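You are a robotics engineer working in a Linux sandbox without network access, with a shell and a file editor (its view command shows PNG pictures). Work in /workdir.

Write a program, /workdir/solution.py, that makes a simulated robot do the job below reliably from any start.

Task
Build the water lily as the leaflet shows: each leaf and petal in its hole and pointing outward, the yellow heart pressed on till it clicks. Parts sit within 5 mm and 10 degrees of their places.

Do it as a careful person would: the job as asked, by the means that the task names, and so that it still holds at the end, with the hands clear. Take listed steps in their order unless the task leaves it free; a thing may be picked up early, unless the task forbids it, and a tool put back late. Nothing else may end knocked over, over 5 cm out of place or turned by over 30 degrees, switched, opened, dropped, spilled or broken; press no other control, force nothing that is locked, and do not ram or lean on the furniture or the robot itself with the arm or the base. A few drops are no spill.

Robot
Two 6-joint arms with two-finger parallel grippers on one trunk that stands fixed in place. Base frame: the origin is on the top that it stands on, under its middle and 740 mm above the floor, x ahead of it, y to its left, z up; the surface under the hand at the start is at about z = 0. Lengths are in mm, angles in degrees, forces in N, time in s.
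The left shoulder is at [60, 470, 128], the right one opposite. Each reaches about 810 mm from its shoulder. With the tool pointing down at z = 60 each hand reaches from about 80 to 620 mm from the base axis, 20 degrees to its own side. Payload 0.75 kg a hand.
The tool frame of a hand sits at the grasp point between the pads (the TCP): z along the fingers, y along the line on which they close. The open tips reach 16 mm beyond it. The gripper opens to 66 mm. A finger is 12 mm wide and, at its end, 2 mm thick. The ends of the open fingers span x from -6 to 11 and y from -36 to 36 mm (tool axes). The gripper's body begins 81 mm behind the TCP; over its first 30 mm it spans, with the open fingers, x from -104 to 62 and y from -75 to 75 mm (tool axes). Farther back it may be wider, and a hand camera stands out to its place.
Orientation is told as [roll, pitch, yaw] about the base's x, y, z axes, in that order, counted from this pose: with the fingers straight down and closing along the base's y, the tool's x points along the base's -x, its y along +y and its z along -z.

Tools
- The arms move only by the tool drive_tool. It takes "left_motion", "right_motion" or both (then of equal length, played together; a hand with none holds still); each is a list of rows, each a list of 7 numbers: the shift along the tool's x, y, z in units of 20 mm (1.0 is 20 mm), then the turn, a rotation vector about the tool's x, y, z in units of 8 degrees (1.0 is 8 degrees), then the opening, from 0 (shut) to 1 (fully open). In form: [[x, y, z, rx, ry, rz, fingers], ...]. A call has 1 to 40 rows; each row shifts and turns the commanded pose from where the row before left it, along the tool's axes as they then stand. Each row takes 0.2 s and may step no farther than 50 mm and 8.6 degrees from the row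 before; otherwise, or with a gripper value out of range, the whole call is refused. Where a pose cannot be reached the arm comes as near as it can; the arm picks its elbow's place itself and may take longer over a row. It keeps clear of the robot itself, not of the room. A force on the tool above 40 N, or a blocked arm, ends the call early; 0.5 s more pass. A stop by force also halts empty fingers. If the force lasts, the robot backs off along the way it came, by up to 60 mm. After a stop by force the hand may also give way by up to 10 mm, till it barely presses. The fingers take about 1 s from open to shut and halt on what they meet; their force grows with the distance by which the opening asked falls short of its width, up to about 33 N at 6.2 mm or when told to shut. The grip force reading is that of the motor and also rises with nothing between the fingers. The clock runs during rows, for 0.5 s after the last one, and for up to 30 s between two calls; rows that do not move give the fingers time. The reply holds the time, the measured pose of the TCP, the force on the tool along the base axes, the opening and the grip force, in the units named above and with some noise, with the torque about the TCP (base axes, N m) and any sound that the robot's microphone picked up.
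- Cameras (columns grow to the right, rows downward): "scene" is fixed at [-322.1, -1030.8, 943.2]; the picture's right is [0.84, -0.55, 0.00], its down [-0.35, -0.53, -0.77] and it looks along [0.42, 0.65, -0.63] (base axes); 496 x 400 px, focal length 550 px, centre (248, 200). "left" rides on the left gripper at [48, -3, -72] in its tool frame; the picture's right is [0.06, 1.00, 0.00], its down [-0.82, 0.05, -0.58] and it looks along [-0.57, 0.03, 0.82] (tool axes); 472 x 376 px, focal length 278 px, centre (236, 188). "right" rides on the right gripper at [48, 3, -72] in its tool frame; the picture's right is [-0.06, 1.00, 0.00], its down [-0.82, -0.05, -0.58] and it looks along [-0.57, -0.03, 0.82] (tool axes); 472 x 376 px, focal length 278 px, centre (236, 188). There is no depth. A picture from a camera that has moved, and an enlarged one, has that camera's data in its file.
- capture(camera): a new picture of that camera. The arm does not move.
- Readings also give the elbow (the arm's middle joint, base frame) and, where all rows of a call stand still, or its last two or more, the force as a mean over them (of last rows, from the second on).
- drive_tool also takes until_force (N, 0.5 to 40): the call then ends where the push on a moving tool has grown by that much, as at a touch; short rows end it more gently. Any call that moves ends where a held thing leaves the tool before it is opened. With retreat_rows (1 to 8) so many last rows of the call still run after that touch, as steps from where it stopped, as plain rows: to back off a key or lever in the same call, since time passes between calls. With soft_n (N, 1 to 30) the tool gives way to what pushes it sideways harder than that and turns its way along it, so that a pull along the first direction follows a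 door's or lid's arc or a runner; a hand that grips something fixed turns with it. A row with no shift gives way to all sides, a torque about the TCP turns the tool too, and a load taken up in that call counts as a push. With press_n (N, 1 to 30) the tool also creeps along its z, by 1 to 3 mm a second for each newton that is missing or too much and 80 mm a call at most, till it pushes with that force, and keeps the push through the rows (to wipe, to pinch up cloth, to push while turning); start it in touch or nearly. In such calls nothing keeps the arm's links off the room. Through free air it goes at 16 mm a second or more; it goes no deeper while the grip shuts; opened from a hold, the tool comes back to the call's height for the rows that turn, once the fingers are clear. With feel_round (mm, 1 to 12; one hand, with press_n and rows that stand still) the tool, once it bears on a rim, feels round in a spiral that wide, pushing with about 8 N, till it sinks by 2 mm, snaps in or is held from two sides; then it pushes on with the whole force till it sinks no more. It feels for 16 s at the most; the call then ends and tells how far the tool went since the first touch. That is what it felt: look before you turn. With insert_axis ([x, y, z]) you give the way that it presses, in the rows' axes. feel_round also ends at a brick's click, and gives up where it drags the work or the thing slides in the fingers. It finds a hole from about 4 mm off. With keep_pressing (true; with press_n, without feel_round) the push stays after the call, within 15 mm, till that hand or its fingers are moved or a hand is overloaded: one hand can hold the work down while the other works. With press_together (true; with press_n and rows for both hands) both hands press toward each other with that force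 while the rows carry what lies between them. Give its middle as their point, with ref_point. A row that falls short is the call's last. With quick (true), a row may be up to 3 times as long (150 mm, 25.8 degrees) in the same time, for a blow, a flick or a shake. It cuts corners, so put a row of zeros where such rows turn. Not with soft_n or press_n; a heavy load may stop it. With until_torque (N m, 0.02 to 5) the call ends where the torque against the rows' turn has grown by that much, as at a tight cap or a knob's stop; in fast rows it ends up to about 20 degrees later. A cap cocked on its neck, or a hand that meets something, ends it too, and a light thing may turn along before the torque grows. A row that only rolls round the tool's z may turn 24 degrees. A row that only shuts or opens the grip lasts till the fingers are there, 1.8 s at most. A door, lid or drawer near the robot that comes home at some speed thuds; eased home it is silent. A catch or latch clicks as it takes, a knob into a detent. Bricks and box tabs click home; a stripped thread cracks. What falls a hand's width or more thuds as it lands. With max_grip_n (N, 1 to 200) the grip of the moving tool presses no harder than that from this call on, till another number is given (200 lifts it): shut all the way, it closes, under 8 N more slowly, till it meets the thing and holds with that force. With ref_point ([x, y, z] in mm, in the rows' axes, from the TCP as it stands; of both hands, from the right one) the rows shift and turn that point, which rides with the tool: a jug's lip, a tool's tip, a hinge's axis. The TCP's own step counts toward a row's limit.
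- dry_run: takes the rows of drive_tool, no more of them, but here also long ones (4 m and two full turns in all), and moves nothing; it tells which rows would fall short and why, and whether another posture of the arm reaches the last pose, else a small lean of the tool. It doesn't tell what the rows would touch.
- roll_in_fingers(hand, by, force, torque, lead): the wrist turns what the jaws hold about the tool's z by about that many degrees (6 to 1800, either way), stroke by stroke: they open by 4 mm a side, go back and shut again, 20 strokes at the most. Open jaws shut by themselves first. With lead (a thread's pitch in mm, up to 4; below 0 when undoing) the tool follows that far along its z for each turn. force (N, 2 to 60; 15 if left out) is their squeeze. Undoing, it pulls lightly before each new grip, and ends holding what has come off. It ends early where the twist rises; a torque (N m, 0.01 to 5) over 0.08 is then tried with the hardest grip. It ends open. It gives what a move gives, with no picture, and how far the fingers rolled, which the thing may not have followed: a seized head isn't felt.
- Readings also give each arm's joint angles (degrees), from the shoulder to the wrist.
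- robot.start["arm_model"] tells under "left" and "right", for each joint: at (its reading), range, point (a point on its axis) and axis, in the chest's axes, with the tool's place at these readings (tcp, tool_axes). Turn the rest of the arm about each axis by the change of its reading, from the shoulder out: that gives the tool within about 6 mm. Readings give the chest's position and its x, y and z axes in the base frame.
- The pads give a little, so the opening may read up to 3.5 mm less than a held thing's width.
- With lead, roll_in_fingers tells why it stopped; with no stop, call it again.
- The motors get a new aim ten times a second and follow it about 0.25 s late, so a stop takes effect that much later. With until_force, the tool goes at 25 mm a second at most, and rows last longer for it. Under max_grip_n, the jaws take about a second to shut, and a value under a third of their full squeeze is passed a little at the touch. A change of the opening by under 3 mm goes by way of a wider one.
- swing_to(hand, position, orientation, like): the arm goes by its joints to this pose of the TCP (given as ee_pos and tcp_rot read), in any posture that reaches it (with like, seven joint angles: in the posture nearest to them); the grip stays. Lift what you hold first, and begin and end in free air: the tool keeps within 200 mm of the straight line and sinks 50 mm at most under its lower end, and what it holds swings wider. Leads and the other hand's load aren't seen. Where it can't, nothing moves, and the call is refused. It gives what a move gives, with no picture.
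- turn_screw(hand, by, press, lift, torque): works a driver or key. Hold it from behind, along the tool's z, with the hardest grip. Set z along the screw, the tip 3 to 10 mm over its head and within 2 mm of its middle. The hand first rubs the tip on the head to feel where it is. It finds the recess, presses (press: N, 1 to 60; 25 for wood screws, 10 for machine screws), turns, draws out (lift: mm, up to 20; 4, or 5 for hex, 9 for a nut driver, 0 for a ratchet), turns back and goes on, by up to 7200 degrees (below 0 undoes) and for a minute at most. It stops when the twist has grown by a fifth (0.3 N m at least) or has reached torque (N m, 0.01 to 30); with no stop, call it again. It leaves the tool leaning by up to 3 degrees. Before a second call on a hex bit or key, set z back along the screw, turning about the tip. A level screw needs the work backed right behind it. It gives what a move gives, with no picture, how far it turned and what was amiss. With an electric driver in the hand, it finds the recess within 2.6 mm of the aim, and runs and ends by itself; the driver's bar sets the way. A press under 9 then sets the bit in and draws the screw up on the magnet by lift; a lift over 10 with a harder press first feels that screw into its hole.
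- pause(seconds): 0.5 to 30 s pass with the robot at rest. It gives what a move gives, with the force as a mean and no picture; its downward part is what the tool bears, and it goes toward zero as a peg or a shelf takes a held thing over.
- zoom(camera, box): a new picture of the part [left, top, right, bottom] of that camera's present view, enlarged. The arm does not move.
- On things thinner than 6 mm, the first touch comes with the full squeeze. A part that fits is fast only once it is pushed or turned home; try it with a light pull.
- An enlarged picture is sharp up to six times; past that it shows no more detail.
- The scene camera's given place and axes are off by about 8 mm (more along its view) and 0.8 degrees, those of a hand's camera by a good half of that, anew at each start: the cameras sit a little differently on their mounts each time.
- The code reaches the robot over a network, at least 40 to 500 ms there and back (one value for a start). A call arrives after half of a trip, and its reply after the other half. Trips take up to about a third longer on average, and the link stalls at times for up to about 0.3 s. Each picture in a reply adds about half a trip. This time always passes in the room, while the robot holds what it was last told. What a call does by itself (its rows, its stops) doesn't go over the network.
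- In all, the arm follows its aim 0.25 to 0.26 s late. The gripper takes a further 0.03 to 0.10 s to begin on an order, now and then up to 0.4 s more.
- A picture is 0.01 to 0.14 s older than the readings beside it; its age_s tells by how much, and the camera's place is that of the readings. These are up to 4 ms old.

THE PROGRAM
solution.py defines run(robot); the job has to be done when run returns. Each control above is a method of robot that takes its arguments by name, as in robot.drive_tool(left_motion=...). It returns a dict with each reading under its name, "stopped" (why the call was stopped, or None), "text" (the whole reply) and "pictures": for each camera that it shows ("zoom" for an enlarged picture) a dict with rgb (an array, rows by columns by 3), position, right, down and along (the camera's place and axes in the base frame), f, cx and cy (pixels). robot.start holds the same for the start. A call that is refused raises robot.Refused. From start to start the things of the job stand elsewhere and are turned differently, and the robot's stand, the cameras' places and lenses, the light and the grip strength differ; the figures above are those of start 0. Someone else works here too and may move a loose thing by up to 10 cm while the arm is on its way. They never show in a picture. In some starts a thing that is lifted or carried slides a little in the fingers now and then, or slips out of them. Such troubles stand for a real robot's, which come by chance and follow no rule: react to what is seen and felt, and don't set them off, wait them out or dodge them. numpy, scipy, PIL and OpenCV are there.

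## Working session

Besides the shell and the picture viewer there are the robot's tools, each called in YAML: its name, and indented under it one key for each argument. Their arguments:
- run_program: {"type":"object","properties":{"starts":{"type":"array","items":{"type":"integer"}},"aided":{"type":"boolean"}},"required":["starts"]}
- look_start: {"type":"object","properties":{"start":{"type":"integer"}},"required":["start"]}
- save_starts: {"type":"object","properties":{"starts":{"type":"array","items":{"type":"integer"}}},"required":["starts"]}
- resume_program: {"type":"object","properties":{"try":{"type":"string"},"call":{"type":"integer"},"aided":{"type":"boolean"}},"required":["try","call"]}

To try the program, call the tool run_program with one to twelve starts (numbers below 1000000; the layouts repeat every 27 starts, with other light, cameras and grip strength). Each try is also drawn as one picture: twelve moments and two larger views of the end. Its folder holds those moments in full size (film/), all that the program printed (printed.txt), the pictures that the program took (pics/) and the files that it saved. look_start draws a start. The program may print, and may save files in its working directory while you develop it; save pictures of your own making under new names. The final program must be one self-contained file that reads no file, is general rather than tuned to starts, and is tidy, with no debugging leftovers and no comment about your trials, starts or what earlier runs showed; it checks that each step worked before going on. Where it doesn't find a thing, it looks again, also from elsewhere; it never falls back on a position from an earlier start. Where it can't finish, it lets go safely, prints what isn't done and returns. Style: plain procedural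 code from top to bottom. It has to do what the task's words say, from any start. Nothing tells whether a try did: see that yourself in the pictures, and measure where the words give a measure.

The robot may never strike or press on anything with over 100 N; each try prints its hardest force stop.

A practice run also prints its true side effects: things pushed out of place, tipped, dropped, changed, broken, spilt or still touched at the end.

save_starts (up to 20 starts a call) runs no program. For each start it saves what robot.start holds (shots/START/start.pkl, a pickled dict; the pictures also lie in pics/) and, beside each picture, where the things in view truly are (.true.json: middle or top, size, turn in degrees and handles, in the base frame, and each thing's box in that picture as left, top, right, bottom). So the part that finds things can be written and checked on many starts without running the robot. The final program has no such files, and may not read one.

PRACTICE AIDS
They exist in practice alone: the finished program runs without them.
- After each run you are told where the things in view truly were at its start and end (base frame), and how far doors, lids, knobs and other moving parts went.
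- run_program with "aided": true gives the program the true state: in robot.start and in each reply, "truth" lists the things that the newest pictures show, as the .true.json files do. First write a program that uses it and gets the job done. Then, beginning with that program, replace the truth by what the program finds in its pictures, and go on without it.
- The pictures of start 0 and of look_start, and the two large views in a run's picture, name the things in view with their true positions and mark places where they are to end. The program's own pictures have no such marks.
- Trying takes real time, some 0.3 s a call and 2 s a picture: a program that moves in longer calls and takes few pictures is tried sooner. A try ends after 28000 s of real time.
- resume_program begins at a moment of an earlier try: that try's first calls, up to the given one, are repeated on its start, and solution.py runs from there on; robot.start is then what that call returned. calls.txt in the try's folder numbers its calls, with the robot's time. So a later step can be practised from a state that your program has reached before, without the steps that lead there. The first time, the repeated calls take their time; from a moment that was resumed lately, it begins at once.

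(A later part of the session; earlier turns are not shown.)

```bash
cd /workdir; cat src/k_plan.py src/f_motion.py
```

```text
# ---------------------------------------------------------------- planning a move
# A grasp is the tool's pose in the part's frame. Plans are weighed by a cost: zero for an easy,
# upright hand with room round it, endless for what cannot be done.

BITE, FINGER_ROOM, STAND_OFF = 2.5, 9.0, 26.0
RELAY_COST = 7.0
RESTING_TILT = {"leaf": 20, "large petal": 39, "small petal": 60, "heart": 0}


@lru_cache
def grasps(kind):
    """Grasps across the heart's head, or across a block's sides, or from its top to the peg's end."""
    hand = pose(DOWN) @ shift(-FINGER_TIP[0], 0, BITE - FINGER_TIP[2])
    if kind == "heart":
        return pose(turn("ZY", grid(range(0, 360, 20), range(-180, 180, 15))), (0, 0, 26.5)) @ hand
    leans = np.arange(BLADES[kind][1] - 42, 225, 5)
    sides = pose(turn("XZ", grid(leans, (90, 270))), BLOCK_HIGH * UP / 2)
    ends = pose(turn("ZYZ", grid(range(160, 381, 10), [90], (90, 270))), (BLOCK_HIGH - PEG_LENGTH) * UP / 2)
    return np.concatenate([sides, ends]) @ hand


def endwise(grasp):
    return abs(grasp[..., 2, 1]) > 0.5


def held_width(kind, grasp):
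    across = 2 * (HEART_HEAD[1][0] if kind == "heart" else BLOCK_HIGH[0])
    return np.where(endwise(grasp), BLOCK_HIGH[2] + PEG_LENGTH, across)


def reach_costs(job, arm, part, places, holds):
    """The cost of the hand being at the part, for each of its places (rows) and grasps (columns)."""
    tools = places[:, None] @ holds
    lean = angle(tools[..., :3, 2], -UP)
    costs = np.where(lean < 68, (lean / 30) ** 2, np.inf)
    for near in (tools @ shift(0, 0, -STAND_OFF), shift(0, 0, STAND_OFF) @ tools, tools):
        possible = np.isfinite(costs)
        costs[possible] += strain(arm, joints_for(arm, near[possible]))
    widths, solids = held_width(part.kind, holds), obstacles(job, part)
    for width in np.unique(widths):
        some = np.isfinite(costs) & (widths == width)
        gap = np.minimum(*(hand_gap(solids, tools[some] @ shift(0, 0, -back), width + FINGER_ROOM, 6) for back in (0, STAND_OFF)))
        berth = hand_gap(keep_out(job, arm), tools[some], width + 2 * FINGER_ROOM, 15, floor=False)
        costs[some] += np.where(gap > -4, ((6 - gap) / 3) ** 3 + ((15 - berth) / 7) ** 2, np.inf)
    return costs


def seating(job, arm, part, holds):
    """The open seats for a part, their poses on the pad, and the cost of each with each grasp."""
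    spins = pose(turn("z", range(0, 360, 20) if part.kind == "heart" else [0]))
    seats, frames = map(np.array, zip(*[(seat, SEATS[seat][1] @ spin) for seat in open_seats(job, part.kind) for spin in spins]))
    places = job.fixtures["pad"] @ frames
    loose = [piece for other in job.parts if other is not part for piece in part_solids(other.kind, other.pose)]
    covered = gaps(loose, moved(places, part_points(part.kind))).min(-1) < 1
    costs = reach_costs(job, arm, part, places, holds) + 30 * covered[:, None]
    peg_unseen = (holds[:, 1, 0] > 0) & (part.kind != "heart")
    return Record(seats=seats, frames=frames, costs=np.where(endwise(holds), np.inf, costs + 0.7 * peg_unseen))


def resting_places(job, part):
    """Poses in which the part could lie on free table, and the cost of seating it from there."""
    spots = table_cells(25, 0).reshape(-1, 3)
    spots = spots[on_table(job, spots, 130)]
    room = gaps(obstacles(job, part), spots + 5 * UP, cap=70, floor=False)
    order = np.argsort(abs(spots[:, 1]) / 10 - room)
    spots = np.vstack([spots[order[:40]], spots[order[40:][room[order[40:]] > 60][::8]]])
    lying = pose(turn("XY", [-RESTING_TILT[part.kind], 0])) @ shift(*-part_middle(part.kind) / 2)
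    places = set_down(part, (pose(turn("z", range(0, 360, 30)), spots[:, None]) @ lying).reshape(-1, 4, 4), 0)
    onward = np.full(len(places), 3 * RELAY_COST)
    for arm in job.arms:
        seat_costs = seating(job, arm, part, grasps(part.kind)).costs.min(0)
        best = np.argsort(seat_costs)[:16]
        onward = np.minimum(onward, (reach_costs(job, arm, part, places, grasps(part.kind)[best]) + seat_costs[best]).min(1))
    room = gaps(obstacles(job, part), moved(places, part_points(part.kind)), cap=30, floor=False).min(-1)
    return places, onward + ((30 - room) / 12) ** 3


def set_down(part, places, drop):
    """The poses moved up or down till the part is this far over the table."""
    lowest = moved(places, part_points(part.kind))[..., 2].min(-1)
    return pose(place=(drop - lowest)[..., None] * UP) @ places


def laying_down(job, arm, part, grasp, rests):
    """Where best to let go of a part, so that it lies, or tips over, into a better pose."""
    places, onward = rests
    upward = -(places @ grasp)[:, :3, 2]
    axes, plans = unit(np.cross(upward, UP)), [Record(cost=np.inf)]
    for tip, drop in grid(np.arange(0, angle(upward[0], UP) + 1, 10), (0, 8, 16)):
        costs = onward + (tip / 12) ** 2 + (drop / 7) ** 2
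        some = costs < cheapest(plans).cost
        if some.any() and angle(upward[0], UP) - tip < 68:
            tipped = Rotation.from_rotvec(axes[some] * tip, degrees=True).as_matrix() @ places[some, :3, :3]
            tipped = set_down(part, pose(tipped, places[some, :3, 3]), drop + 1)
            costs = costs[some] + reach_costs(job, arm, part, tipped, grasp[None])[:, 0]
            plans.append(Record(cost=costs.min(), pose=tipped[costs.argmin()]))
    return cheapest(plans)


def plan_pick(job, kind):
    """Chooses part, arm and grasp: straight to a seat if that is easy, else by way of the table."""
    holds, picks, plans = grasps(kind), [], []
    for arm in job.arms:
        for part in job.parts:
            if part.kind == kind:
                costs = reach_costs(job, arm, part, part.pose[None], holds)[0] + 0.7 * parked(arm)
                whole = costs + seating(job, arm, part, holds).costs.min(0)
                picks.append(Record(cost=costs.min(), costs=costs, arm=arm, part=part))
                plans.append(Record(cost=whole.min(), arm=arm, part=part, grasp=holds[whole.argmin()]))
    if cheapest(plans).cost > cheapest(picks).cost + RELAY_COST:
        part = cheapest(picks).part
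        rests = resting_places(job, part)
        awkward = (np.maximum(angle(-holds[:, :3, 2], turn("x", RESTING_TILT[kind]) @ UP) - 45, 0) / 12) ** 2
        for pick in picks:
            for i in np.argsort(pick.costs + awkward)[:6]:
                if pick.part is part and np.isfinite(pick.costs[i]):
                    cost = pick.costs[i] + RELAY_COST + laying_down(job, pick.arm, part, holds[i], rests).cost
                    plans.append(Record(cost=cost, arm=pick.arm, part=part, grasp=holds[i]))
    if np.isinf(cheapest(plans).cost):
        raise Setback(f"no {kind} can be picked up")
    return cheapest(plans)
# ---------------------------------------------------------------- moving

FULL_OPENING = 66.0
PARKED = np.array([0.0, -50, 125, 0, 85, 0])
ROW_UNITS = np.array([20, 20, 20, 8, 8, 8])
SOFTNESS = np.array([1.33, 0.22, 0.25, 0.73, 1.55, 5.5])  # Degrees that each joint gives to 1 N m.


class Setback(Exception):
    """A step that did not work."""


def read_arms(job, reply):
    for arm in job.arms:
        tool = pose(turn("xyz", reply[arm.name + "_tcp_rot"]) @ DOWN, reply[arm.name + "_ee_pos"])
        arm.joints, arm.opening = solve_joints(arm.shoulder, tool), reply[arm.name + "_opening"]


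def anchor(job, arm):
    """Gives the arm an absolute command where it stands, since rows only add to the last command."""
    tool = links(arm.shoulder, arm.joints - sag_and_friction(arm.joints)[0])[-1]
    angles = Rotation.from_matrix(tool[:3, :3] @ DOWN).as_euler("xyz", degrees=True)
    try:
        read_arms(job, job.robot.swing_to(hand=arm.name, position=tool[:3, 3].tolist(), orientation=angles.tolist()))
        arm.command, arm.trim = tool, np.zeros(6)
    except job.robot.Refused:
        pass


def play(job, arm, aims):
    """Commands these joint angles, one set a row; a row that would be too long is cut up."""
    aims = np.vstack([solve_joints(arm.shoulder, arm.command), aims])
    while True:
        tools = links(arm.shoulder, aims)[-1]
        steps = to_step(inverse(tools[:-1]) @ tools[1:])
        long = np.flatnonzero((length(steps[:, :3]) > 48) | (length(steps[:, 3:]) > 8.2))
        if not len(long):
            break
        aims = np.insert(aims, long + 1, (aims[long] + aims[long + 1]) / 2, 0)
    rows = np.c_[steps / ROW_UNITS, np.full(len(steps), np.clip(arm.grip / FULL_OPENING, 0, 1))]
    for first in range(0, len(rows), 40):
        reply = job.robot.drive_tool(**{arm.name + "_motion": rows[first:first + 40].tolist()})
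        read_arms(job, reply)
        job.heard += str(reply.get("heard", ""))
        arm.command = tools[:first + 41][-1]
        if reply["stopped"] or any("out of reach" in key for key in reply):
            arm.command = links(arm.shoulder, arm.joints - sag_and_friction(arm.joints)[0] / 2)[-1]
            raise Setback(f"the {arm.name} arm {reply['stopped'] or 'fell short'}")


def follow(job, arm, path):
    """Runs through joint angles, leading each joint by its sag and friction, and ends at ease."""
    path = np.vstack([path, path[-1:], path[-1:]])
    sag, friction = sag_and_friction(path)
    ways = np.clip(np.diff(path, axis=0, prepend=[arm.joints]) * len(path) / 0.1, -1, 1)
    ways[-2] = ways[-3]
    play(job, arm, path - sag + arm.trim + ways * friction)


def spaced(arm, path, stride):
    """A fine path cut into rows of up to this many mm, eased at both ends."""
    tools = tool_pose(arm, path)
    steps = to_step(inverse(tools[:-1]) @ tools[1:])
    run = np.r_[0, np.cumsum(np.maximum(length(steps[:, :3]) / stride, length(steps[:, 3:]) / min(stride, 6)) + 1e-6)]
    count = int(run[-1] + 2.5)
    speeds = np.minimum(np.minimum(np.arange(count) / 2 + 0.5, np.arange(count)[::-1] / 3 + 0.33), 1)
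    return np.stack([np.interp(np.cumsum(speeds) / speeds.sum() * run[-1], run, joint) for joint in path.T], 1)


def go_straight(job, arm, tool, stride):
    """Takes the tool to a pose on a straight line."""
    start = tool_pose(arm)
    line = start @ [from_step(step) for step in np.linspace(np.zeros(6), to_step(inverse(start) @ tool), 11)]
    follow(job, arm, spaced(arm, np.clip(joints_for(arm, line), JOINT_LOW - 2, JOINT_HIGH + 2), stride))


def reared(arm, joints):
    """The posture raised at the shoulder till the hand is over everything loose on the table."""
    postures = joints - np.outer(np.arange(0, 45, 0.5), [0, 1, 0, 0, 0, 0])
    return postures[np.argmax(arm_gap([BLANKET], arm, postures) > 12)]


def travel(job, arm, goal):
    """Takes the arm to a posture through free air, rearing up on the way as far as it has to."""
    start, end, share = reared(arm, arm.joints), reared(arm, goal), np.linspace(0, 1, 41)[:, None]
    hump = np.minimum(5 * np.minimum(share, 1 - share), 1)
    paths = np.clip([start + (end - start) * share + hump * [0, -rear, fold * rear, 0, 0, 0]
                     for rear in (0, 2, 5, 10, 20, 35, 50) for fold in (0.3, 1)], JOINT_LOW - 2, JOINT_HIGH + 2)
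    gap = np.minimum(arm_gap(airspace(job, arm), arm, paths), 3 * (wrist_reach(paths) - 50))
    wanted = np.minimum(np.where(share < 0.5, gap[0, 0], gap[0, -1]) - 3, 10) * (1 - hump) + 10 * hump
    path = paths[np.argmin(np.maximum(wanted.T - gap, 0).sum(1))]
    legs = [(np.linspace(arm.joints, start), 20), (path, 36), (np.linspace(end, goal), 20)]
    follow(job, arm, np.vstack([spaced(arm, leg, stride) for leg, stride in legs if abs(leg[0] - leg[-1]).max() > 1] + [goal]))


def settle(job, arm, tool, point, within):
    """Nudges the arm till a point of the tool is where this pose puts it; the wrist does the last bit."""
    for patience in np.linspace(1, 1.8, 7):
        miss = moved(tool, point) - moved(tool_pose(arm), point)
        change = joints_for(arm, tool) - arm.joints
        if max(length(miss / within), length(to_step(inverse(tool) @ tool_pose(arm))[3:])) < patience:
            break
        lever = levers(arm, arm.joints, point) / np.array(within)[:, None]
        moving = (abs(change) > 0.4) | [False, abs(miss[2]) > 0.7 * within[2], False, True, True, False]
        change[~moving] = 0
        change[moving] += np.linalg.solve(lever[:, moving].T @ lever[:, moving] + np.eye(moving.sum()),
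                                          lever[:, moving].T @ (miss / within - lever @ change))
        goal = arm.joints + change
        follow(job, arm, goal[None])
        arm.trim += 0.35 * np.clip(goal - arm.joints, -0.6, 0.6)


def set_grip(job, arm, opening):
    arm.grip = opening
    play(job, arm, np.tile(solve_joints(arm.shoulder, arm.command), (3, 1)))


def parked(arm):
    return abs(arm.joints - PARKED).max() < 5


def park(job, arm):
    """Folds the arm up over its own base."""
    if not parked(arm):
        travel(job, arm, PARKED)


def take_turn(job, arm):
    for other in job.arms:
        if other is not arm:
            park(job, other)
```

```bash
cd /workdir; cat src/d_arm.py src/e_room.py src/g_look.py src/j_parts.py
```

```text
# ---------------------------------------------------------------- the arms
# Six joint angles: waist, shoulder, elbow, forearm roll, wrist pitch, wrist roll, all counted as
# the right arm counts them.

UPPER_ARM, FOREARM, HAND = np.array([59.55, 0.0, 300.0]), 300.0, 199.8
JOINT_LOW, JOINT_HIGH = np.array([-165, -95, 26, -100, 8, -172]), np.array([165, 66, 172, 100, 123, 172])
JOINT_EASE = np.array([10, 10, 24, 40, 22, 10])
DOWN = np.diag([-1.0, 1.0, -1.0])
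FINGER_TIP = np.array([4.1, 0.0, 16.1])


def finger_edges(opening):
    """The outline of both fingers as their own camera sees it, in the tool frame."""
    lines = np.array([[(9.0, 1.57, 16.14), (16.2, 18.06, -20.4)], [(-0.84, -0.14, 16.14), (-20.0, 5.24, -36.0)],
                      [(9.0, -0.14, 16.14), (-0.84, -0.14, 16.14)]]) + [0, opening / 2, 0]
    return line_edges(np.vstack([lines, lines * [1, -1, 1]]), 12)


def hide_fingers(view, tool, opening):
    tip = [(9, -0.1, 16.2), (9, 1.6, 16.2), (-0.8, -0.1, 16.2), (19.2, 25.1, -36), (19.2, 5.2, -36),
           (-27, 6.8, -55), (-27, 30, -55)]
    root = [(25, 6, -42), (25, 45, -42), (19, 6, -34), (19, 45, -34), (-30, 7, -62), (-30, 45, -62),
            (25, 7, -66), (25, 45, -66)]
    for side in (-1, 1):
        for body in (tip, root):
            hide(view, moved(tool, (np.array(body) + [0, opening / 2, 0]) * [1, side, 1]), 0.5)


def links(shoulder, joints):
    """The frames at the six joints, and the tool's."""
    joints = np.asarray(joints, float)
    frames, frame = [], pose(place=shoulder)
    for i, (axis, offset) in enumerate(zip("zyyxyx", ((0, 0, 0),) * 2 + (UPPER_ARM, (FOREARM, 0, 0)) + ((0, 0, 0),) * 2)):
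        frame = frame @ pose(turn(axis, joints[..., i] - 90 * (i == 2)), offset)
        frames.append(frame)
    return frames + [frame @ pose(turn("y", 90), (HAND, 0, 0))]


def solve_joints(shoulder, tool):
    """Joint angles for a tool pose, or a stack of them; the elbow is straight where it is too far."""
    wrist = tool[..., :3, 3] - HAND * tool[..., :3, 2] - shoulder
    far, upper = length(wrist), length(UPPER_ARM)
    crook = 90 - heading(UPPER_ARM[[0, 2]])
    bend = np.degrees(np.arccos(np.clip((far ** 2 - upper ** 2 - FOREARM ** 2) / (2 * upper * FOREARM), -1, 1)))
    lift = np.degrees(np.arccos(np.clip((far ** 2 + upper ** 2 - FOREARM ** 2) / (2 * upper * far), -1, 1)))
    first = np.stack([heading(wrist), angle(wrist, UP) - lift - crook, bend + crook], -1)
    forearm = turn("ZY", np.stack([first[..., 0], first[..., 1] + first[..., 2] - 90], -1))
    rest = np.swapaxes(forearm, -1, -2) @ tool[..., :3, :3] @ turn("y", -90)
    last = [np.arctan2(rest[..., 1, 0], -rest[..., 2, 0]), np.arccos(np.clip(rest[..., 0, 0], -1, 1)),
            np.arctan2(rest[..., 0, 1], rest[..., 0, 2])]
    return np.concatenate([first, np.degrees(np.stack(last, -1))], -1)


def arm_frames(arm, joints, errors=None):
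    """Where the links truly are at these readings. The errors are those of the joints and the base."""
    errors = arm.errors if errors is None else errors
    base = shift(*arm.shoulder) @ from_step(errors[6:12])
    return [base @ frame for frame in links(np.zeros(3), joints + errors[:6])]


def tool_pose(arm, joints=None):
    return arm_frames(arm, arm.joints if joints is None else joints)[-1]


def camera_mount(arm, errors=None):
    return from_step((arm.errors if errors is None else errors)[12:]) @ arm.mount


def joints_for(arm, tool):
    """The readings at which the tool truly has this pose."""
    base = shift(*arm.shoulder) @ from_step(arm.errors[6:12])
    return solve_joints(np.zeros(3), inverse(base) @ tool) - arm.errors[:6]


def wrist_reach(joints):
    """How far the wrist is ahead of the waist's axis."""
    shoulder, elbow = np.radians(joints[..., 1]), np.radians(joints[..., 2])
    return UPPER_ARM[0] * np.cos(shoulder) + UPPER_ARM[2] * np.sin(shoulder) + FOREARM * np.sin(shoulder + elbow)


def strain(arm, joints):
    """Zero for an easy posture, rising near mishaps and toward the joints' limits, endless beyond them."""
    room = np.minimum(joints - JOINT_LOW, JOINT_HIGH - joints)
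    cost = np.square(np.maximum(1 - room / JOINT_EASE, 0)).sum(-1)
    cost += sum(6 * np.exp(-np.square(length(joints - mishap) / 20)) for mishap in arm.mishaps)
    return np.where((room.min(-1) > 0) & (wrist_reach(joints) > 60), cost, np.inf)


def levers(arm, joints, point):
    """How far a point that rides with the tool goes for a degree of each joint."""
    frames = arm_frames(arm, joints)
    return np.radians([np.cross(frame[:3, axis], moved(frames[-1], point) - frame[:3, 3])
                       for frame, axis in zip(frames, (2, 1, 1, 0, 1, 0))]).T


def sag_and_friction(joints):
    """How far the joints hang under their command, and how far they trail it when they move."""
    frames = links(np.zeros(3), joints * [0, 1, 1, 1, 1, 1])
    elbow, wrist, tool = (frames[i][..., 0, 3] / 1000 for i in (2, 3, 6))
    load = wrist + 0.5 * (tool - wrist)
    sag = np.stack([0 * load, 1.9 * load + 0.6 * elbow, 2.1 * (load - elbow),
                    -0.25 * np.cross(frames[3][..., :3, 0], frames[6][..., :3, 2])[..., 2],
                    -0.45 * np.cross(frames[4][..., :3, 1], frames[6][..., :3, 2])[..., 2], 0 * load], -1)
    return sag, np.array([0.27, 0.1, 0.15, 0.1, 0.08, 0.28]) + abs(sag) * [0, 0.58, 0.55, 0.3, 0.3, 0]


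# ---------------------------------------------------------------- keeping clear of things
# A solid is a box whose upright corners may be rounded. The hand is a set of balls.

def solid(frame, half_x, half_y, low, high, rounding=0.0):
    return Record(frame=frame @ shift(0, 0, (low + high) / 2), half=np.array([half_x, half_y, (high - low) / 2]),
                  rounding=rounding)


def drum(frame, radius, low, high):
    return solid(frame, radius, radius, low, high, radius)


BLANKET = solid(pose(), 2000, 2000, 0, 72)  # Nothing of the kit stands higher.


def part_solids(kind, frame):
    if kind == "heart":
        return [drum(frame, max(profile)[0], profile[0][1], profile[-1][1]) for profile in (HEART_STEM, HEART_HEAD)]
    sheet = blade(kind)
    (width, tip), root = sheet.half.max(0), sheet.half[0, 1]
    return [solid(frame, *BLOCK_HIGH[:2], 0, BLOCK_HIGH[2]), solid(frame, PEG_HALF, PEG_HALF, -PEG_LENGTH, 0),
            solid(frame @ sheet.frame @ shift(0, (root + tip) / 2, 0), width, (tip - root) / 2, -1, 1, width)]


@lru_cache
def part_points(kind):
    """Points that span a part."""
    if kind == "heart":
        return np.vstack(heart_bodies())[::4]
    return np.vstack([grid(*zip(BLOCK_LOW, BLOCK_HIGH)),
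                      grid((-PEG_HALF, PEG_HALF), (-PEG_HALF, PEG_HALF), (1 - PEG_LENGTH,)), blade(kind).outline])


def obstacles(job, but=None):
    """The robot's mast and feet, the walls by the table and what stands on it, but for one part."""
    solids = [drum(pose(), 46, 0, 85), drum(pose(turn("y", -25), (0, 0, 60)), 30, 0, 800),
              solid(shift(job.table.far + 200, 0, 0), 200, 1000, -500, 1000),
              solid(shift(0, job.table.left + 200, 0), 1000, 200, -500, 1000)]
    for arm in job.arms:
        foot = shift(*arm.shoulder[:2] + arm.errors[6:8], 0)
        solids += [drum(foot, 106, 0, 22), drum(foot, 68, 0, 160), solid(foot @ shift(-110, 0, 0), 100, 55, 0, 85)]
    for name, frame in job.fixtures.items():
        if name == "pad":
            solids += [drum(frame, radius, 0, top) for radius, top in
                       ((PAD_RADIUS, PAD_TOP), (TIER_RADIUS, TIER_TOP), (PIN_RADIUS, PIN_TOP))]
            solids += [piece for seat in job.filled for piece in part_solids(SEATS[seat][0], frame @ SEATED[seat])]
        elif name == "leaflet":
            solids += [solid(frame @ LEAFLET_FACE, *LEAFLET_HALF + 6, -170, 6)]
        else:
            solids += [solid(frame, *BOARD_HALF, 0, BOARD_TOP)]
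            solids += [solid(frame @ shift(x, y, 0), SOCKET_HALF, SOCKET_HALF, 0, SOCKET_TOP) for x, y in SOCKETS[name]]
    return solids + [piece for part in job.parts if part is not but for piece in part_solids(part.kind, part.pose)]


def keep_out(job, arm):
    """The wide berth that the robot gives its mast and its arms' feet, and the other arm's parking space."""
    solids = [drum(shift(8, 0, 0), 55, 0, 90), drum(pose(turn("y", -20), (8, 0, 60)), 42, 0, 800)]
    for other in job.arms:
        foot = shift(*other.shoulder[:2], 0)
        solids += [drum(foot, radius, 0, top) for radius, top in ((115, 60), (100, 100), (70, 160))]
        if other is not arm:
            solids.append(solid(foot, 260, 85, 220, 600))
    return solids


def airspace(job, arm):
    return [BLANKET] + obstacles(job, arm.held) + keep_out(job, arm)


def gaps(solids, points, sizes=0.0, cap=20.0, floor=True):
    """Each ball's distance from the table or the nearest solid, up to the cap."""
    flat = points.reshape(-1, 3)
    limit = np.broadcast_to(sizes, points.shape[:-1]).ravel() + float(cap)
    nearest = np.minimum(flat[:, 2] if floor else np.inf, limit)
    low, high = np.ascontiguousarray(flat.T - limit), np.ascontiguousarray(flat.T + limit)
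    bounds = low.min(1, initial=np.inf), high.max(1, initial=-np.inf)
    for piece in solids:
        middle, extent = piece.frame[:3, 3], abs(piece.frame[:3, :3]) @ piece.half
        if (bounds[0] < middle + extent).all() and (bounds[1] > middle - extent).all():
            near = np.flatnonzero(((low < (middle + extent)[:, None]) & (high > (middle - extent)[:, None])).all(0))
            x, y, z = (abs((flat[near] - middle) @ piece.frame[:3, :3]) - piece.half + piece.rounding).T
            side = np.where((x > 0) & (y > 0), np.hypot(x, y), np.maximum(x, y))
            nearest[near] = np.minimum(nearest[near], np.maximum(side, z) - piece.rounding)
    return nearest.reshape(points.shape[:-1]) - sizes


@lru_cache
def hand_balls(opening):
    """Balls that cover the hand, in the tool frame: middles and sizes."""
    balls = [(0, 0, z, 42) for z in (-130, -165, -200)] + [(54, 0, -80, 14), (45, 0, -100, 18)]
    balls += [(x, y, -86, 8) for x in (-17, 26) for y in np.linspace(-71, 71, 7)]
    balls += [(x, y, z, 8) for x, z in ((-45, -95), (-70, -95), (-97, -96), (-107, -116)) for y in (-18, 18)]
    for z in (16.1, 13, 9, 4, -3, -12, -23, -36, -58):
        back, front, inner, outer = (np.interp(z, (-58, -36, 16.1), sizes) for sizes in
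                                     ((-28, -20, -0.8), (25, 19.2, 9), (7, 5.2, 0), (42, 25, 1.6)))
        balls += [(x, side * (opening / 2 + y), z, (16.1 - z) / 30) for side in (-1, 1)
                  for x, y in ((back, inner), (front, inner), (back, outer), (front, outer), ((back + front) / 2, outer))]
    return np.array(balls)[:, :3], np.array(balls)[:, 3]


def hand_gap(solids, tools, opening, cap=20.0, floor=True):
    middles, sizes = hand_balls(round(opening))
    return gaps(solids, moved(tools, middles), sizes, cap, floor).min(-1)


def arm_gap(solids, arm, joints):
    """How far the hand, what it holds and the forearm are from the nearest thing."""
    frames = arm_frames(arm, joints)
    gap = np.minimum(hand_gap(solids, frames[-1], arm.opening),
                     gaps(solids, moved(frames[3], grid(np.arange(-300, 1, 50), [0], [0])), 40).min(-1))
    if arm.held:
        gap = np.minimum(gap, gaps(solids, moved(frames[-1] @ arm.grasp, part_points(arm.held.kind))).min(-1))
    return gap


# ---------------------------------------------------------------- looking with the hands

def colour_cast(picture):
    """How much redder and yellower than plain wood the table looks to this camera."""
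    rgb = picture["rgb"].reshape(-1, 3) + 10.0
    wood = rgb[(rgb[:, 0] > 1.08 * rgb[:, 1]) & (rgb[:, 1] > 1.15 * rgb[:, 2]) & (rgb[:, 0] > 100) & (rgb[:, 0] < 245)]
    return np.median(np.log(wood[:, :2] / wood[:, 1:]), 0) - (0.2, 0.3) if len(wood) > 2000 else np.zeros(2)


def start_arm(robot, name, shoulder):
    """An arm's record, with its camera's mount measured from the fingers in its first picture."""
    picture, opening = robot.start["pictures"][name], robot.start[name + "_opening"]
    tool = pose(turn("xyz", robot.start[name + "_tcp_rot"]) @ DOWN, robot.start[name + "_ee_pos"])
    axes = Rotation.from_matrix(np.transpose([picture["right"], picture["down"], picture["along"]])).as_matrix()
    told = inverse(pose(axes, picture["position"])) @ tool
    view, edges = make_view(picture, pose()), finger_edges(opening)
    points, tangents, weights = only(edges, edges[0][:, 2] > -5)
    fits = []
    for guess in pose(place=grid([0], [0], range(-12, 13, 4))) @ told:
        _, shifts = slide_over(view, moved(guess, points)[None], (tangents @ guess[:3, :3].T)[None], weights[None], 1, 14)
        fits.append(fit_edges([view], shift(*shifts[0]) @ guess, lambda eye: edges, (3, 3, 2, 2, 1, 1, 0.5),
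                              told, (5, 5, 5, 0.4, 0.4, 0.4)))
    return Record(name=name, shoulder=np.array(shoulder, float), mount=inverse(best_fit(fits).pose),
                  errors=np.zeros(18), joints=solve_joints(shoulder, tool), command=tool, trim=np.zeros(6),
                  opening=opening, grip=FULL_OPENING, held=None, grasp=None, fumbled=False, mishaps=[],
                  cast=colour_cast(picture))


def best_fit(fits):
    return max(fits, key=lambda fit: fit.share)


def hand_view(arm, picture):
    tool = tool_pose(arm)
    view = make_view(picture, tool @ camera_mount(arm))
    view.arm, view.joints = arm, arm.joints
    hide_fingers(view, tool, arm.opening)
    return view


def without_loose(job, view, but=None):
    return without(view, [moved(part.pose, part_points(part.kind)) for part in job.parts if part is not but])


def snap(job, arm, target=None, radius=0.0):
    """A picture from the hand; with a target, enlarged to show so many mm round it."""
    if target is None:
        return hand_view(arm, job.robot.capture(camera=arm.name)["pictures"][arm.name])
    lens = job.robot.start["pictures"][arm.name]
    middle = np.array([lens["cx"], lens["cy"]])
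    local = moved(inverse(tool_pose(arm) @ camera_mount(arm)), target)
    half = middle * np.clip(radius * lens["f"] / max(local[2], 1) / middle[1], 1 / 6, 1)
    at = np.clip(middle + local[:2] * lens["f"] / max(local[2], 1), half, 2 * middle - half)
    box = np.rint(np.r_[at - half, at + half]).astype(int).tolist()
    return hand_view(arm, job.robot.zoom(camera=arm.name, box=box)["pictures"]["zoom"])


def look_posture(job, arm, target, distance, side, apart, roll):
    """The cost and joints of the easiest posture that looks at a target from so many degrees off a side."""
    spins = turn("ZYZ", grid(range(0, 360, 30), (1, 12, 24, 36, 48), range(0, 360, 30))) @ turn("x", 180)
    cameras = np.concatenate([pose(spins, target - spins[:, :, 2] * distance * far) for far in (1, 1.3)])
    joints = joints_for(arm, cameras @ inverse(camera_mount(arm)))
    near = arm.joints if roll is None else np.r_[arm.joints[:5], roll]
    cost = (strain(arm, joints) + ((angle(-cameras[:, :3, 2], side) - apart) / 14) ** 2 + length(joints - near) / 60
            + 5 * (length(cameras[:, :3, 3] - target) / distance - 1))
    order = np.argsort(cost)[:200]
    cost = cost[order] + np.where(arm_gap(airspace(job, arm), arm, joints[order]) > 15, 0, np.inf)
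    return Record(arm=arm, cost=cost.min(), joints=joints[order[cost.argmin()]])


def cheapest(plans):
    return min(plans, key=lambda plan: plan.cost, default=Record(cost=np.inf))


def look_at(job, arms, target, distance, side=UP, apart=0, roll=None):
    """Points the camera of the best placed empty hand at a target. Gives that arm, or None."""
    plan = cheapest(look_posture(job, arm, target, distance, side, apart, roll) for arm in arms if not arm.held)
    if np.isinf(plan.cost):
        return None
    take_turn(job, plan.arm)
    plan.arm.grip = FULL_OPENING
    travel(job, plan.arm, plan.joints)
    return plan.arm


# ---------------------------------------------------------------- finding how a part lies

@lru_cache
def aspects(kind):
    """The part as seen from all sides, each in a frame at its middle whose z points to the eye."""
    heights = np.linspace(-0.995, 0.995, 40 if kind == "heart" else 220)
    around = np.arange(len(heights)) * (0 if kind == "heart" else 137.508)
    frames, sets = [], []
    for axes in turn("ZY", np.c_[around, np.degrees(np.arccos(heights))]):
        points, tangents, weights = part_edges(kind)(part_middle(kind) + 200 * axes[:, 2])
        some = np.linspace(0, len(points) - 1, 60).astype(int)
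        frames.append(inverse(pose(axes, part_middle(kind))))
        sets.append((moved(frames[-1], points[some]), tangents[some] @ axes, weights[some]))
    return np.array(frames), *map(np.array, zip(*sets))


def part_middle(kind):
    return part_points(kind).mean(0)


def search_part(view, kind, middle, count=14):
    """The poses in which a part near this point fits the view best."""
    frames, points, tangents, weights = aspects(kind)
    spins = pose(aligning(UP, view.camera[:3, 3] - middle) @ turn("z", np.arange(0, 360, 8)), middle)[:, None]
    guesses = (spins @ frames).reshape(-1, 4, 4)
    points, tangents = moved(spins, points), tangents @ np.swapaxes(spins[..., :3, :3], -1, -2)
    scores, shifts = slide_over(view, points.reshape(len(guesses), -1, 3), tangents.reshape(len(guesses), -1, 3),
                                np.tile(weights, (len(spins), 1)), 1.5, 26)
    guesses, chosen = pose(place=shifts) @ guesses, []
    for guess in guesses[np.argsort(-scores)[:300]]:
        if len(chosen) < count and all(np.sum(guess[:3, :3] * other[:3, :3]) < 2.9 for other in chosen):
            chosen.append(guess)
    fits = [fit_edges([view], guess, part_edges(kind), (3, 3, 2, 2, 1.5, 1, 1), slack=(6, 6, 6, 20, 20, 20)) for guess in chosen]
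    return sorted(fits, key=lambda fit: -fit.share)


def without_known(job, view):
    return without(without_loose(job, view),
                   [moved(job.fixtures["pad"] @ SEATED[seat], part_points(SEATS[seat][0])) for seat in job.filled])


def best_clue(job, views, kind, tried):
    """The place where the views show most of this kind's colour that nothing known explains, or None."""
    scenery = [moved(job.fixtures["leaflet"] @ LEAFLET_FACE, grid((x, x + 50), (y, y + 70), [0]))
               for x, y in grid(*(np.arange(-half, half, size) for half, size in zip(LEAFLET_HALF, (50, 70))))]
    scenery += [moved(job.fixtures["leaflet"], grid((0, 195), (-210, 210), [0])), np.vstack([ring(42, z, 12) for z in (0, 45)])]
    scenery += [ring(95, 20, 12) + arm.shoulder * [1, 1, 0] for arm in job.arms]
    if kind == "leaf":
        scenery.append(moved(job.fixtures["pad"], np.vstack([ring(PAD_RADIUS, z, 24) for z in (0, PAD_TOP)])))
    cells = table_cells(4, 14)
    share = seen_share([without(without_known(job, view), scenery, 5) for view in views], kind, cells)[0]
    share *= on_table(job, cells, 10) * np.exp(-length(cells) / 1200)
    evidence = np.sqrt(cv2.GaussianBlur(share, (0, 0), 1.2) * cv2.GaussianBlur(share, (0, 0), 3))
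    for spot in tried:
        evidence[length(cells - spot) < 30] = 0
    return peak(cells, evidence) if evidence.max() > 0.03 else None


def open_seats(job, kind):
    return [seat for seat in range(len(SEATS)) if SEATS[seat][0] == kind and seat not in job.filled]


def in_seat(seat, frame):
    """Whether a part with this pose on the pad sits in this seat."""
    kind, home = SEATS[seat]
    off = inverse(home) @ frame
    return length(off[:3, 3]) < 3 and (angle(off[:3, 2], UP) if kind == "heart" else length(to_step(off)[3:])) < 7


def inspect(job, kind, spot):
    """Looks at a spot from two sides, and adds the part that lies there to the known ones."""
    views, guesses, arms, side, apart = [], [], job.arms, UP, 0
    while len(views) < 2:
        arm = look_at(job, arms, spot, 200, side, apart)
        if not arm:
            return
        views.append(without_known(job, snap(job, arm, spot, 70)))
        guesses += search_part(views[-1], kind, spot)[:3]
        fit = best_fit(fit_edges(views, guess.pose, part_edges(kind), (4, 3, 3, 2, 2, 1, 1, 0.6, 0.6)) for guess in guesses)
        trace(job, f"inspect {kind}", views, fit, part_edges(kind))  #DBG
        if max(fit.share, guesses[0].share * (len(views) == 1)) < 0.45:
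            return
        spot = moved(fit.pose, part_middle(kind))
        spot = on_plane(views[-1], pixels(views[-1], spot), np.clip(spot[2], 10, 50))
        arms, side, apart = [arm], views[-1].camera[:3, 3] - spot, 38
    seats = [seat for seat in open_seats(job, kind) if in_seat(seat, inverse(job.fixtures["pad"]) @ fit.pose)]
    if seats:
        job.filled.add(seats[0])
    elif fit.amount > 40 and -5 < moved(fit.pose, part_points(kind))[:, 2].min() < 60:
        job.parts.append(Record(kind=kind, pose=fit.pose))


def missing(job, kind):
    """How many parts of a kind are neither seated nor known to lie somewhere."""
    return len(open_seats(job, kind)) - sum(part.kind == kind for part in job.parts)


def find_parts(job, views, kinds=("large petal", "leaf", "heart", "small petal")):
    """Follows up the views' clues to the missing parts."""
    for kind in kinds:
        tried = []
        for _ in range(missing(job, kind) + 5):
            spot = best_clue(job, views, kind, tried) if missing(job, kind) > 0 else None
            if spot is None:
                break
            tried.append(spot)
            inspect(job, kind, spot)


def find_lost(job, part):
    """Looks for a part where it was last, then round about, then on the pad if that is near."""
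    spot = np.r_[moved(part.pose, part_middle(part.kind))[:2], 15]
    if missing(job, part.kind) > 0:
        inspect(job, part.kind, spot)
    if missing(job, part.kind) > 0:
        find_parts(job, survey(job, spot[:2], (150, 150), 320), [part.kind])
    for other in moved(job.fixtures["pad"], ring(42, TIER_TOP, 6)):
        if missing(job, part.kind) > 0 and length(other - spot) < 160:
            inspect(job, part.kind, other)
```

```bash
cd /workdir; cat dev/x_dbg.py dev/rep.py; cut -c1-260 runs/012_start6/trace.txt | tail -60
```

```text
import pickle,time,builtins,traceback
_L=[]; _T=[]; _S=Record(t=0,n=0,t0=time.time(),c0=time.process_time(),calls=[])
np.set_printoptions(precision=1,suppress=True,linewidth=200)
def trace(job,tag,views=(),fit=None,edges=None,prior=None):
    s=f"{len(_L)} c{_S.n} t{_S.t:.0f} {tag}"
    if fit is not None: s+=f" {fit.share:.2f}/{fit.amount:.0f} "+(str(to_step(inverse(prior)@fit.pose)) if prior is not None else f"{fit.pose[:3,3].round()} tilt {angle(fit.pose[:3,2],UP):.0f}")
    _T.append(" ".join(s.split())); V=[]
    for v in views:
        P=[pixels(v,moved(T,edges(moved(inverse(T),v.camera[:3,3]))[0])).astype(np.float32) for T in ([fit.pose]+([prior] if prior is not None else []))] if fit else []
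        V.append(dict(pic=v.pic,camera=v.camera,hidden=cv2.imencode(".png",v.hidden)[1],P=P,hand=v.arm.name,joints=v.joints))
    _L.append(dict(text=_T[-1],views=V,fit=fit,prior=prior,fixtures=dict(job.fixtures),filled=set(job.filled),table=job.table,parts=[Record(**vars(p)) for p in job.parts],arms=[Record(**{**vars(a),"trim":a.trim.copy(),"mishaps":list(a.mishaps),"held":a.held and Record(**vars(a.held))}) for a in job.arms],misfit=job.misfit))
def print(*a):
    _T.append("## "+" ".join(map(str,a))); (builtins.print(*a) if not str(a[0]).startswith("Setback") else 0)
_hv=hand_view
def hand_view(arm,picture):
    v=_hv(arm,picture); v.pic=dict(picture,rgb=cv2.imencode(".png",picture["rgb"])[1]); return v
_sv=survey
def survey(job,*a,**k):
    V=_sv(job,*a,**k); trace(job,f"survey {len(V)}",V); return V
class _Spy:
    def __init__(s,r): s.r=r; s.start=r.start; s.Refused=r.Refused
    def __getattr__(s,n):
        def f(**k):
            o=getattr(s.r,n)(**k); _S.n+=1; _S.t=o.get("time_s",_S.t); _S.calls.append((n,k,{a:b for a,b in o.items() if a not in("pictures","truth")}))
            ex=[str(b)[:90] for a,b in o.items() if a=="heard" or "out of reach" in a]
            if ex: _T.append(f"   c{_S.n} note: {ex}")
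            return o
        return f
_run=run
def run(robot):
    try: _run(_Spy(robot))
    except Exception: _T.append(traceback.format_exc()); raise
    finally:
        _T.append(f"real {time.time()-_S.t0:.0f} cpu {time.process_time()-_S.c0:.0f} sim {_S.t:.0f} calls {_S.n}")
        open("trace.txt","w").write("\n".join(_T)+"\n"); pickle.dump(_S.calls,open("replies.pkl","wb"))
        for i in range(0,len(_L),40): pickle.dump(_L[i:i+40],open(f"log{i//40:02d}.pkl","wb"))
from common import *
def replies(r): return pickle.load(open(glob.glob(f'/workdir/runs/{r}')[0]+'/replies.pkl','rb'))
def logs(r): return [l for f in sorted(glob.glob(f'/workdir/runs/{r}/log*.pkl')) for l in pickle.load(open(f,'rb'))]
def job_of(l):
    job=Record(arms=l['arms'],fixtures=l['fixtures'],filled=l['filled'],table=l['table'],parts=l['parts'],setbacks=0,lost=[],marks={},sightings=[],misfit=0)
    for a in job.arms:
        if a.held: a.held=min(job.parts,key=lambda p:abs(p.pose-a.held.pose).sum())
    return job
def views_of(l,hid=True):
    out=[]
    for d in l['views']:
        v=make_view(dec(d['pic']),d['camera']); v.arm=l['arms'][d['hand']=='right']; v.joints=d['joints']; v.P=d['P']
        if hid: v.hidden=cv2.imdecode(d['hidden'],0)
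        else: hide_fingers(v,tool_pose(v.arm,v.joints),v.arm.opening)
        out.append(v)
    return out
def overlay(l):
    ims=[]
    for v in views_of(l):
        im=draw(v,[])
        for P,c in list(zip(v.P,[(255,0,0),(0,0,255)]))[::-1]:
            for u in P: cv2.circle(im,(int(round(u[0])),int(round(u[1]))),1,c,-1)
        cv2.putText(im,l['text'][:55],(3,14),0,0.45,(255,255,0),1); ims.append(im)
    return ims
def track(r):
    R=replies(r); C={}; out=[]
    for i,(n,k,o) in enumerate(R):
        if n=='swing_to': C[k['hand']]=pose(turn('xyz',k['orientation'])@DOWN,k['position'])
        if n=='drive_tool':
            h=[h for h in SH if h+'_motion' in k][0]; Q=[]
            for row in k[h+'_motion']: C[h]=C[h]@from_step(np.array(row[:6])*ROW_UNITS); Q.append(solve_joints(SH[h],C[h]))
            q=solve_joints(SH[h],rpose(o,h)); out.append((i+1,h,np.array(Q),q,o,np.array(k[h+'_motion'])))
            if o['stopped'] or any('out of reach' in a for a in o): C[h]=links(SH[h],q-sag_and_friction(q)[0])[-1]
    return out
if __name__=="__main__":
    ims=[]
    for a in sys.argv[1:]:
        if '_' in a: L=logs(a)
        else: ims+=overlay(L[int(a)])
    mont(ims,'/workdir/tmp/m.png',min(len(ims),3 if len(ims)<10 else 4),1 if len(ims)<10 else .7)
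68 c184 t428 check hold 0.87/30 [-0.3 0.2 0.6 0.1 0.1 0.3]
69 c184 t428 deliver seat 0 cost 2.0
70 c186 t437 check hold 0.94/30 [ 0. -0.1 -0. -0. 0.1 0. ]
71 c186 t437 check pad 0.96/18 [ 0.5 0.5 -0. 0. 0. 0. ]
72 c188 t440 check hold 0.90/31 [ 0. -0. 0. 0. 0.2 0. ]
73 c188 t440 check pad 0.93/41 [-0.3 0.2 0.2 -0. 0. -0.1]
74 c195 t450 peg at [-0.8 -0.3 13.3]
75 c196 t451 peg at [-1.4 -1.6 4.8]
76 c197 t453 peg ends [-0.8 -1. 0.2] aim -1
77 c202 t464 pad after 0.95/216 [-0.9 0.2 0.4 -0.1 0.1 -0.5]
78 c202 t464 seated 0 0.92/33 [-0.2 0.2 -0.3 0.5 -0.2 0.3]
79 c202 t464 PICK leaf right [ 503. -197. 16.] tilt 174 cost 27.2 lean 119 camera side -0.5
80 c206 t478 check part 0.88/63 [ 0.2 -0.6 -0.6 0.3 0.2 -0.2]
81 c208 t486 check part 0.75/35 [-0.3 0.6 0.4 0.6 0.5 0.2]
82 c211 t490 grasp miss [-0.2 -0.7 -0.5 0.5 0. 0.4]
83 c215 t496 check hold 0.91/18 [ 0. -0. 0.2 -0. 0. 0. ]
84 c215 t496 deliver seat 1 cost inf
85 c215 t496 lay down 15.4 [227. 100. 48.]
   c219 note: ["row 4 (row 4: the arm would meet the robot's body; short by 3.0 mm and 0.0 degrees)"]
## Setback: the right arm fell short.
   c221 note: ["row 2 (row 2: the arm would meet the robot's body; short by 6.0 mm and 0.0 degrees)"]
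## Setback: the right arm fell short.
   c223 note: ["row 2 (row 2: the arm would meet the robot's body; short by 7.0 mm and 0.0 degrees)"]
## Setback: the right arm fell short.
   c225 note: ["row 2 (row 2: the arm would meet the robot's body; short by 7.0 mm and 0.0 degrees)"]
## Setback: the right arm fell short.
86 c227 t521 PICK leaf left [226. 100. 47.] tilt 60 cost 3.6 lean 19 camera side -0.9
   c228 note: ['row 29 (row 29: joint 4, 6 at its end (1 is at the shoulder); short by 4.0 mm and 2.0 degr']
## Setback: the right arm fell short.
87 c230 t529 PICK leaf left [226. 100. 47.] tilt 60 cost 3.6 lean 19 camera side -0.9
   c231 note: ['row 1 (row 1: joint 4, 6 at its end (1 is at the shoulder); short by 6.0 mm and 2.0 degree']
## Setback: the right arm fell short.
88 c233 t532 PICK leaf left [226. 100. 47.] tilt 60 cost 3.6 lean 19 camera side -0.9
   c234 note: ['row 1 (row 1: joint 4, 6 at its end (1 is at the shoulder); short by 7.0 mm and 3.0 degree']
## Setback: the right arm fell short.
89 c236 t534 PICK leaf left [226. 100. 47.] tilt 60 cost 3.6 lean 19 camera side -0.9
   c237 note: ['row 1 (row 1: joint 4, 6 at its end (1 is at the shoulder); short by 6.0 mm and 2.0 degree']
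## Setback: the right arm fell short.
   c240 note: ['row 1 (row 1: joint 4, 6 at its end (1 is at the shoulder); short by 7.0 mm and 3.0 degree']
Traceback (most recent call last):
  File "solution.py", line 1679, in run
    try: _run(_Spy(robot))
         ~~~~^^^^^^^^^^^^^
  File "solution.py", line 1645, in run
    park(job, arm)
    ~~~~^^^^^^^^^^
  File "solution.py", line 819, in park
    travel(job, arm, PARKED)
    ~~~~~~^^^^^^^^^^^^^^^^^^
  File "solution.py", line 787, in travel
    follow(job, arm, np.vstack([spaced(arm, leg, stride) for leg, stride in legs if abs(leg[0] - leg[-1]).max() > 1] + [goal]))
    ~~~~~~^^^^^^^^^^^^^^^^^^^^^^^^^^^^^^^^^^^^^^^^^^^^^^^^^^^^^^^^^^^^^^^^^^^^^^^^^^^^^^^^^^^^^^^^^^^^^^^^^^^^^^^^^^^^^^^^^^^^^
  File "solution.py", line 751, in follow
    play(job, arm, path - sag + arm.trim + ways * friction)
    ~~~~^^^^^^^^^^^^^^^^^^^^^^^^^^^^^^^^^^^^^^^^^^^^^^^^^^^
  File "solution.py", line 742, in play
    raise Setback(f"the {arm.name} arm {reply['stopped'] or 'fell short'}")
<run_path>.Setback: the right arm fell short

real 508 cpu 65 sim 537 calls 240
```

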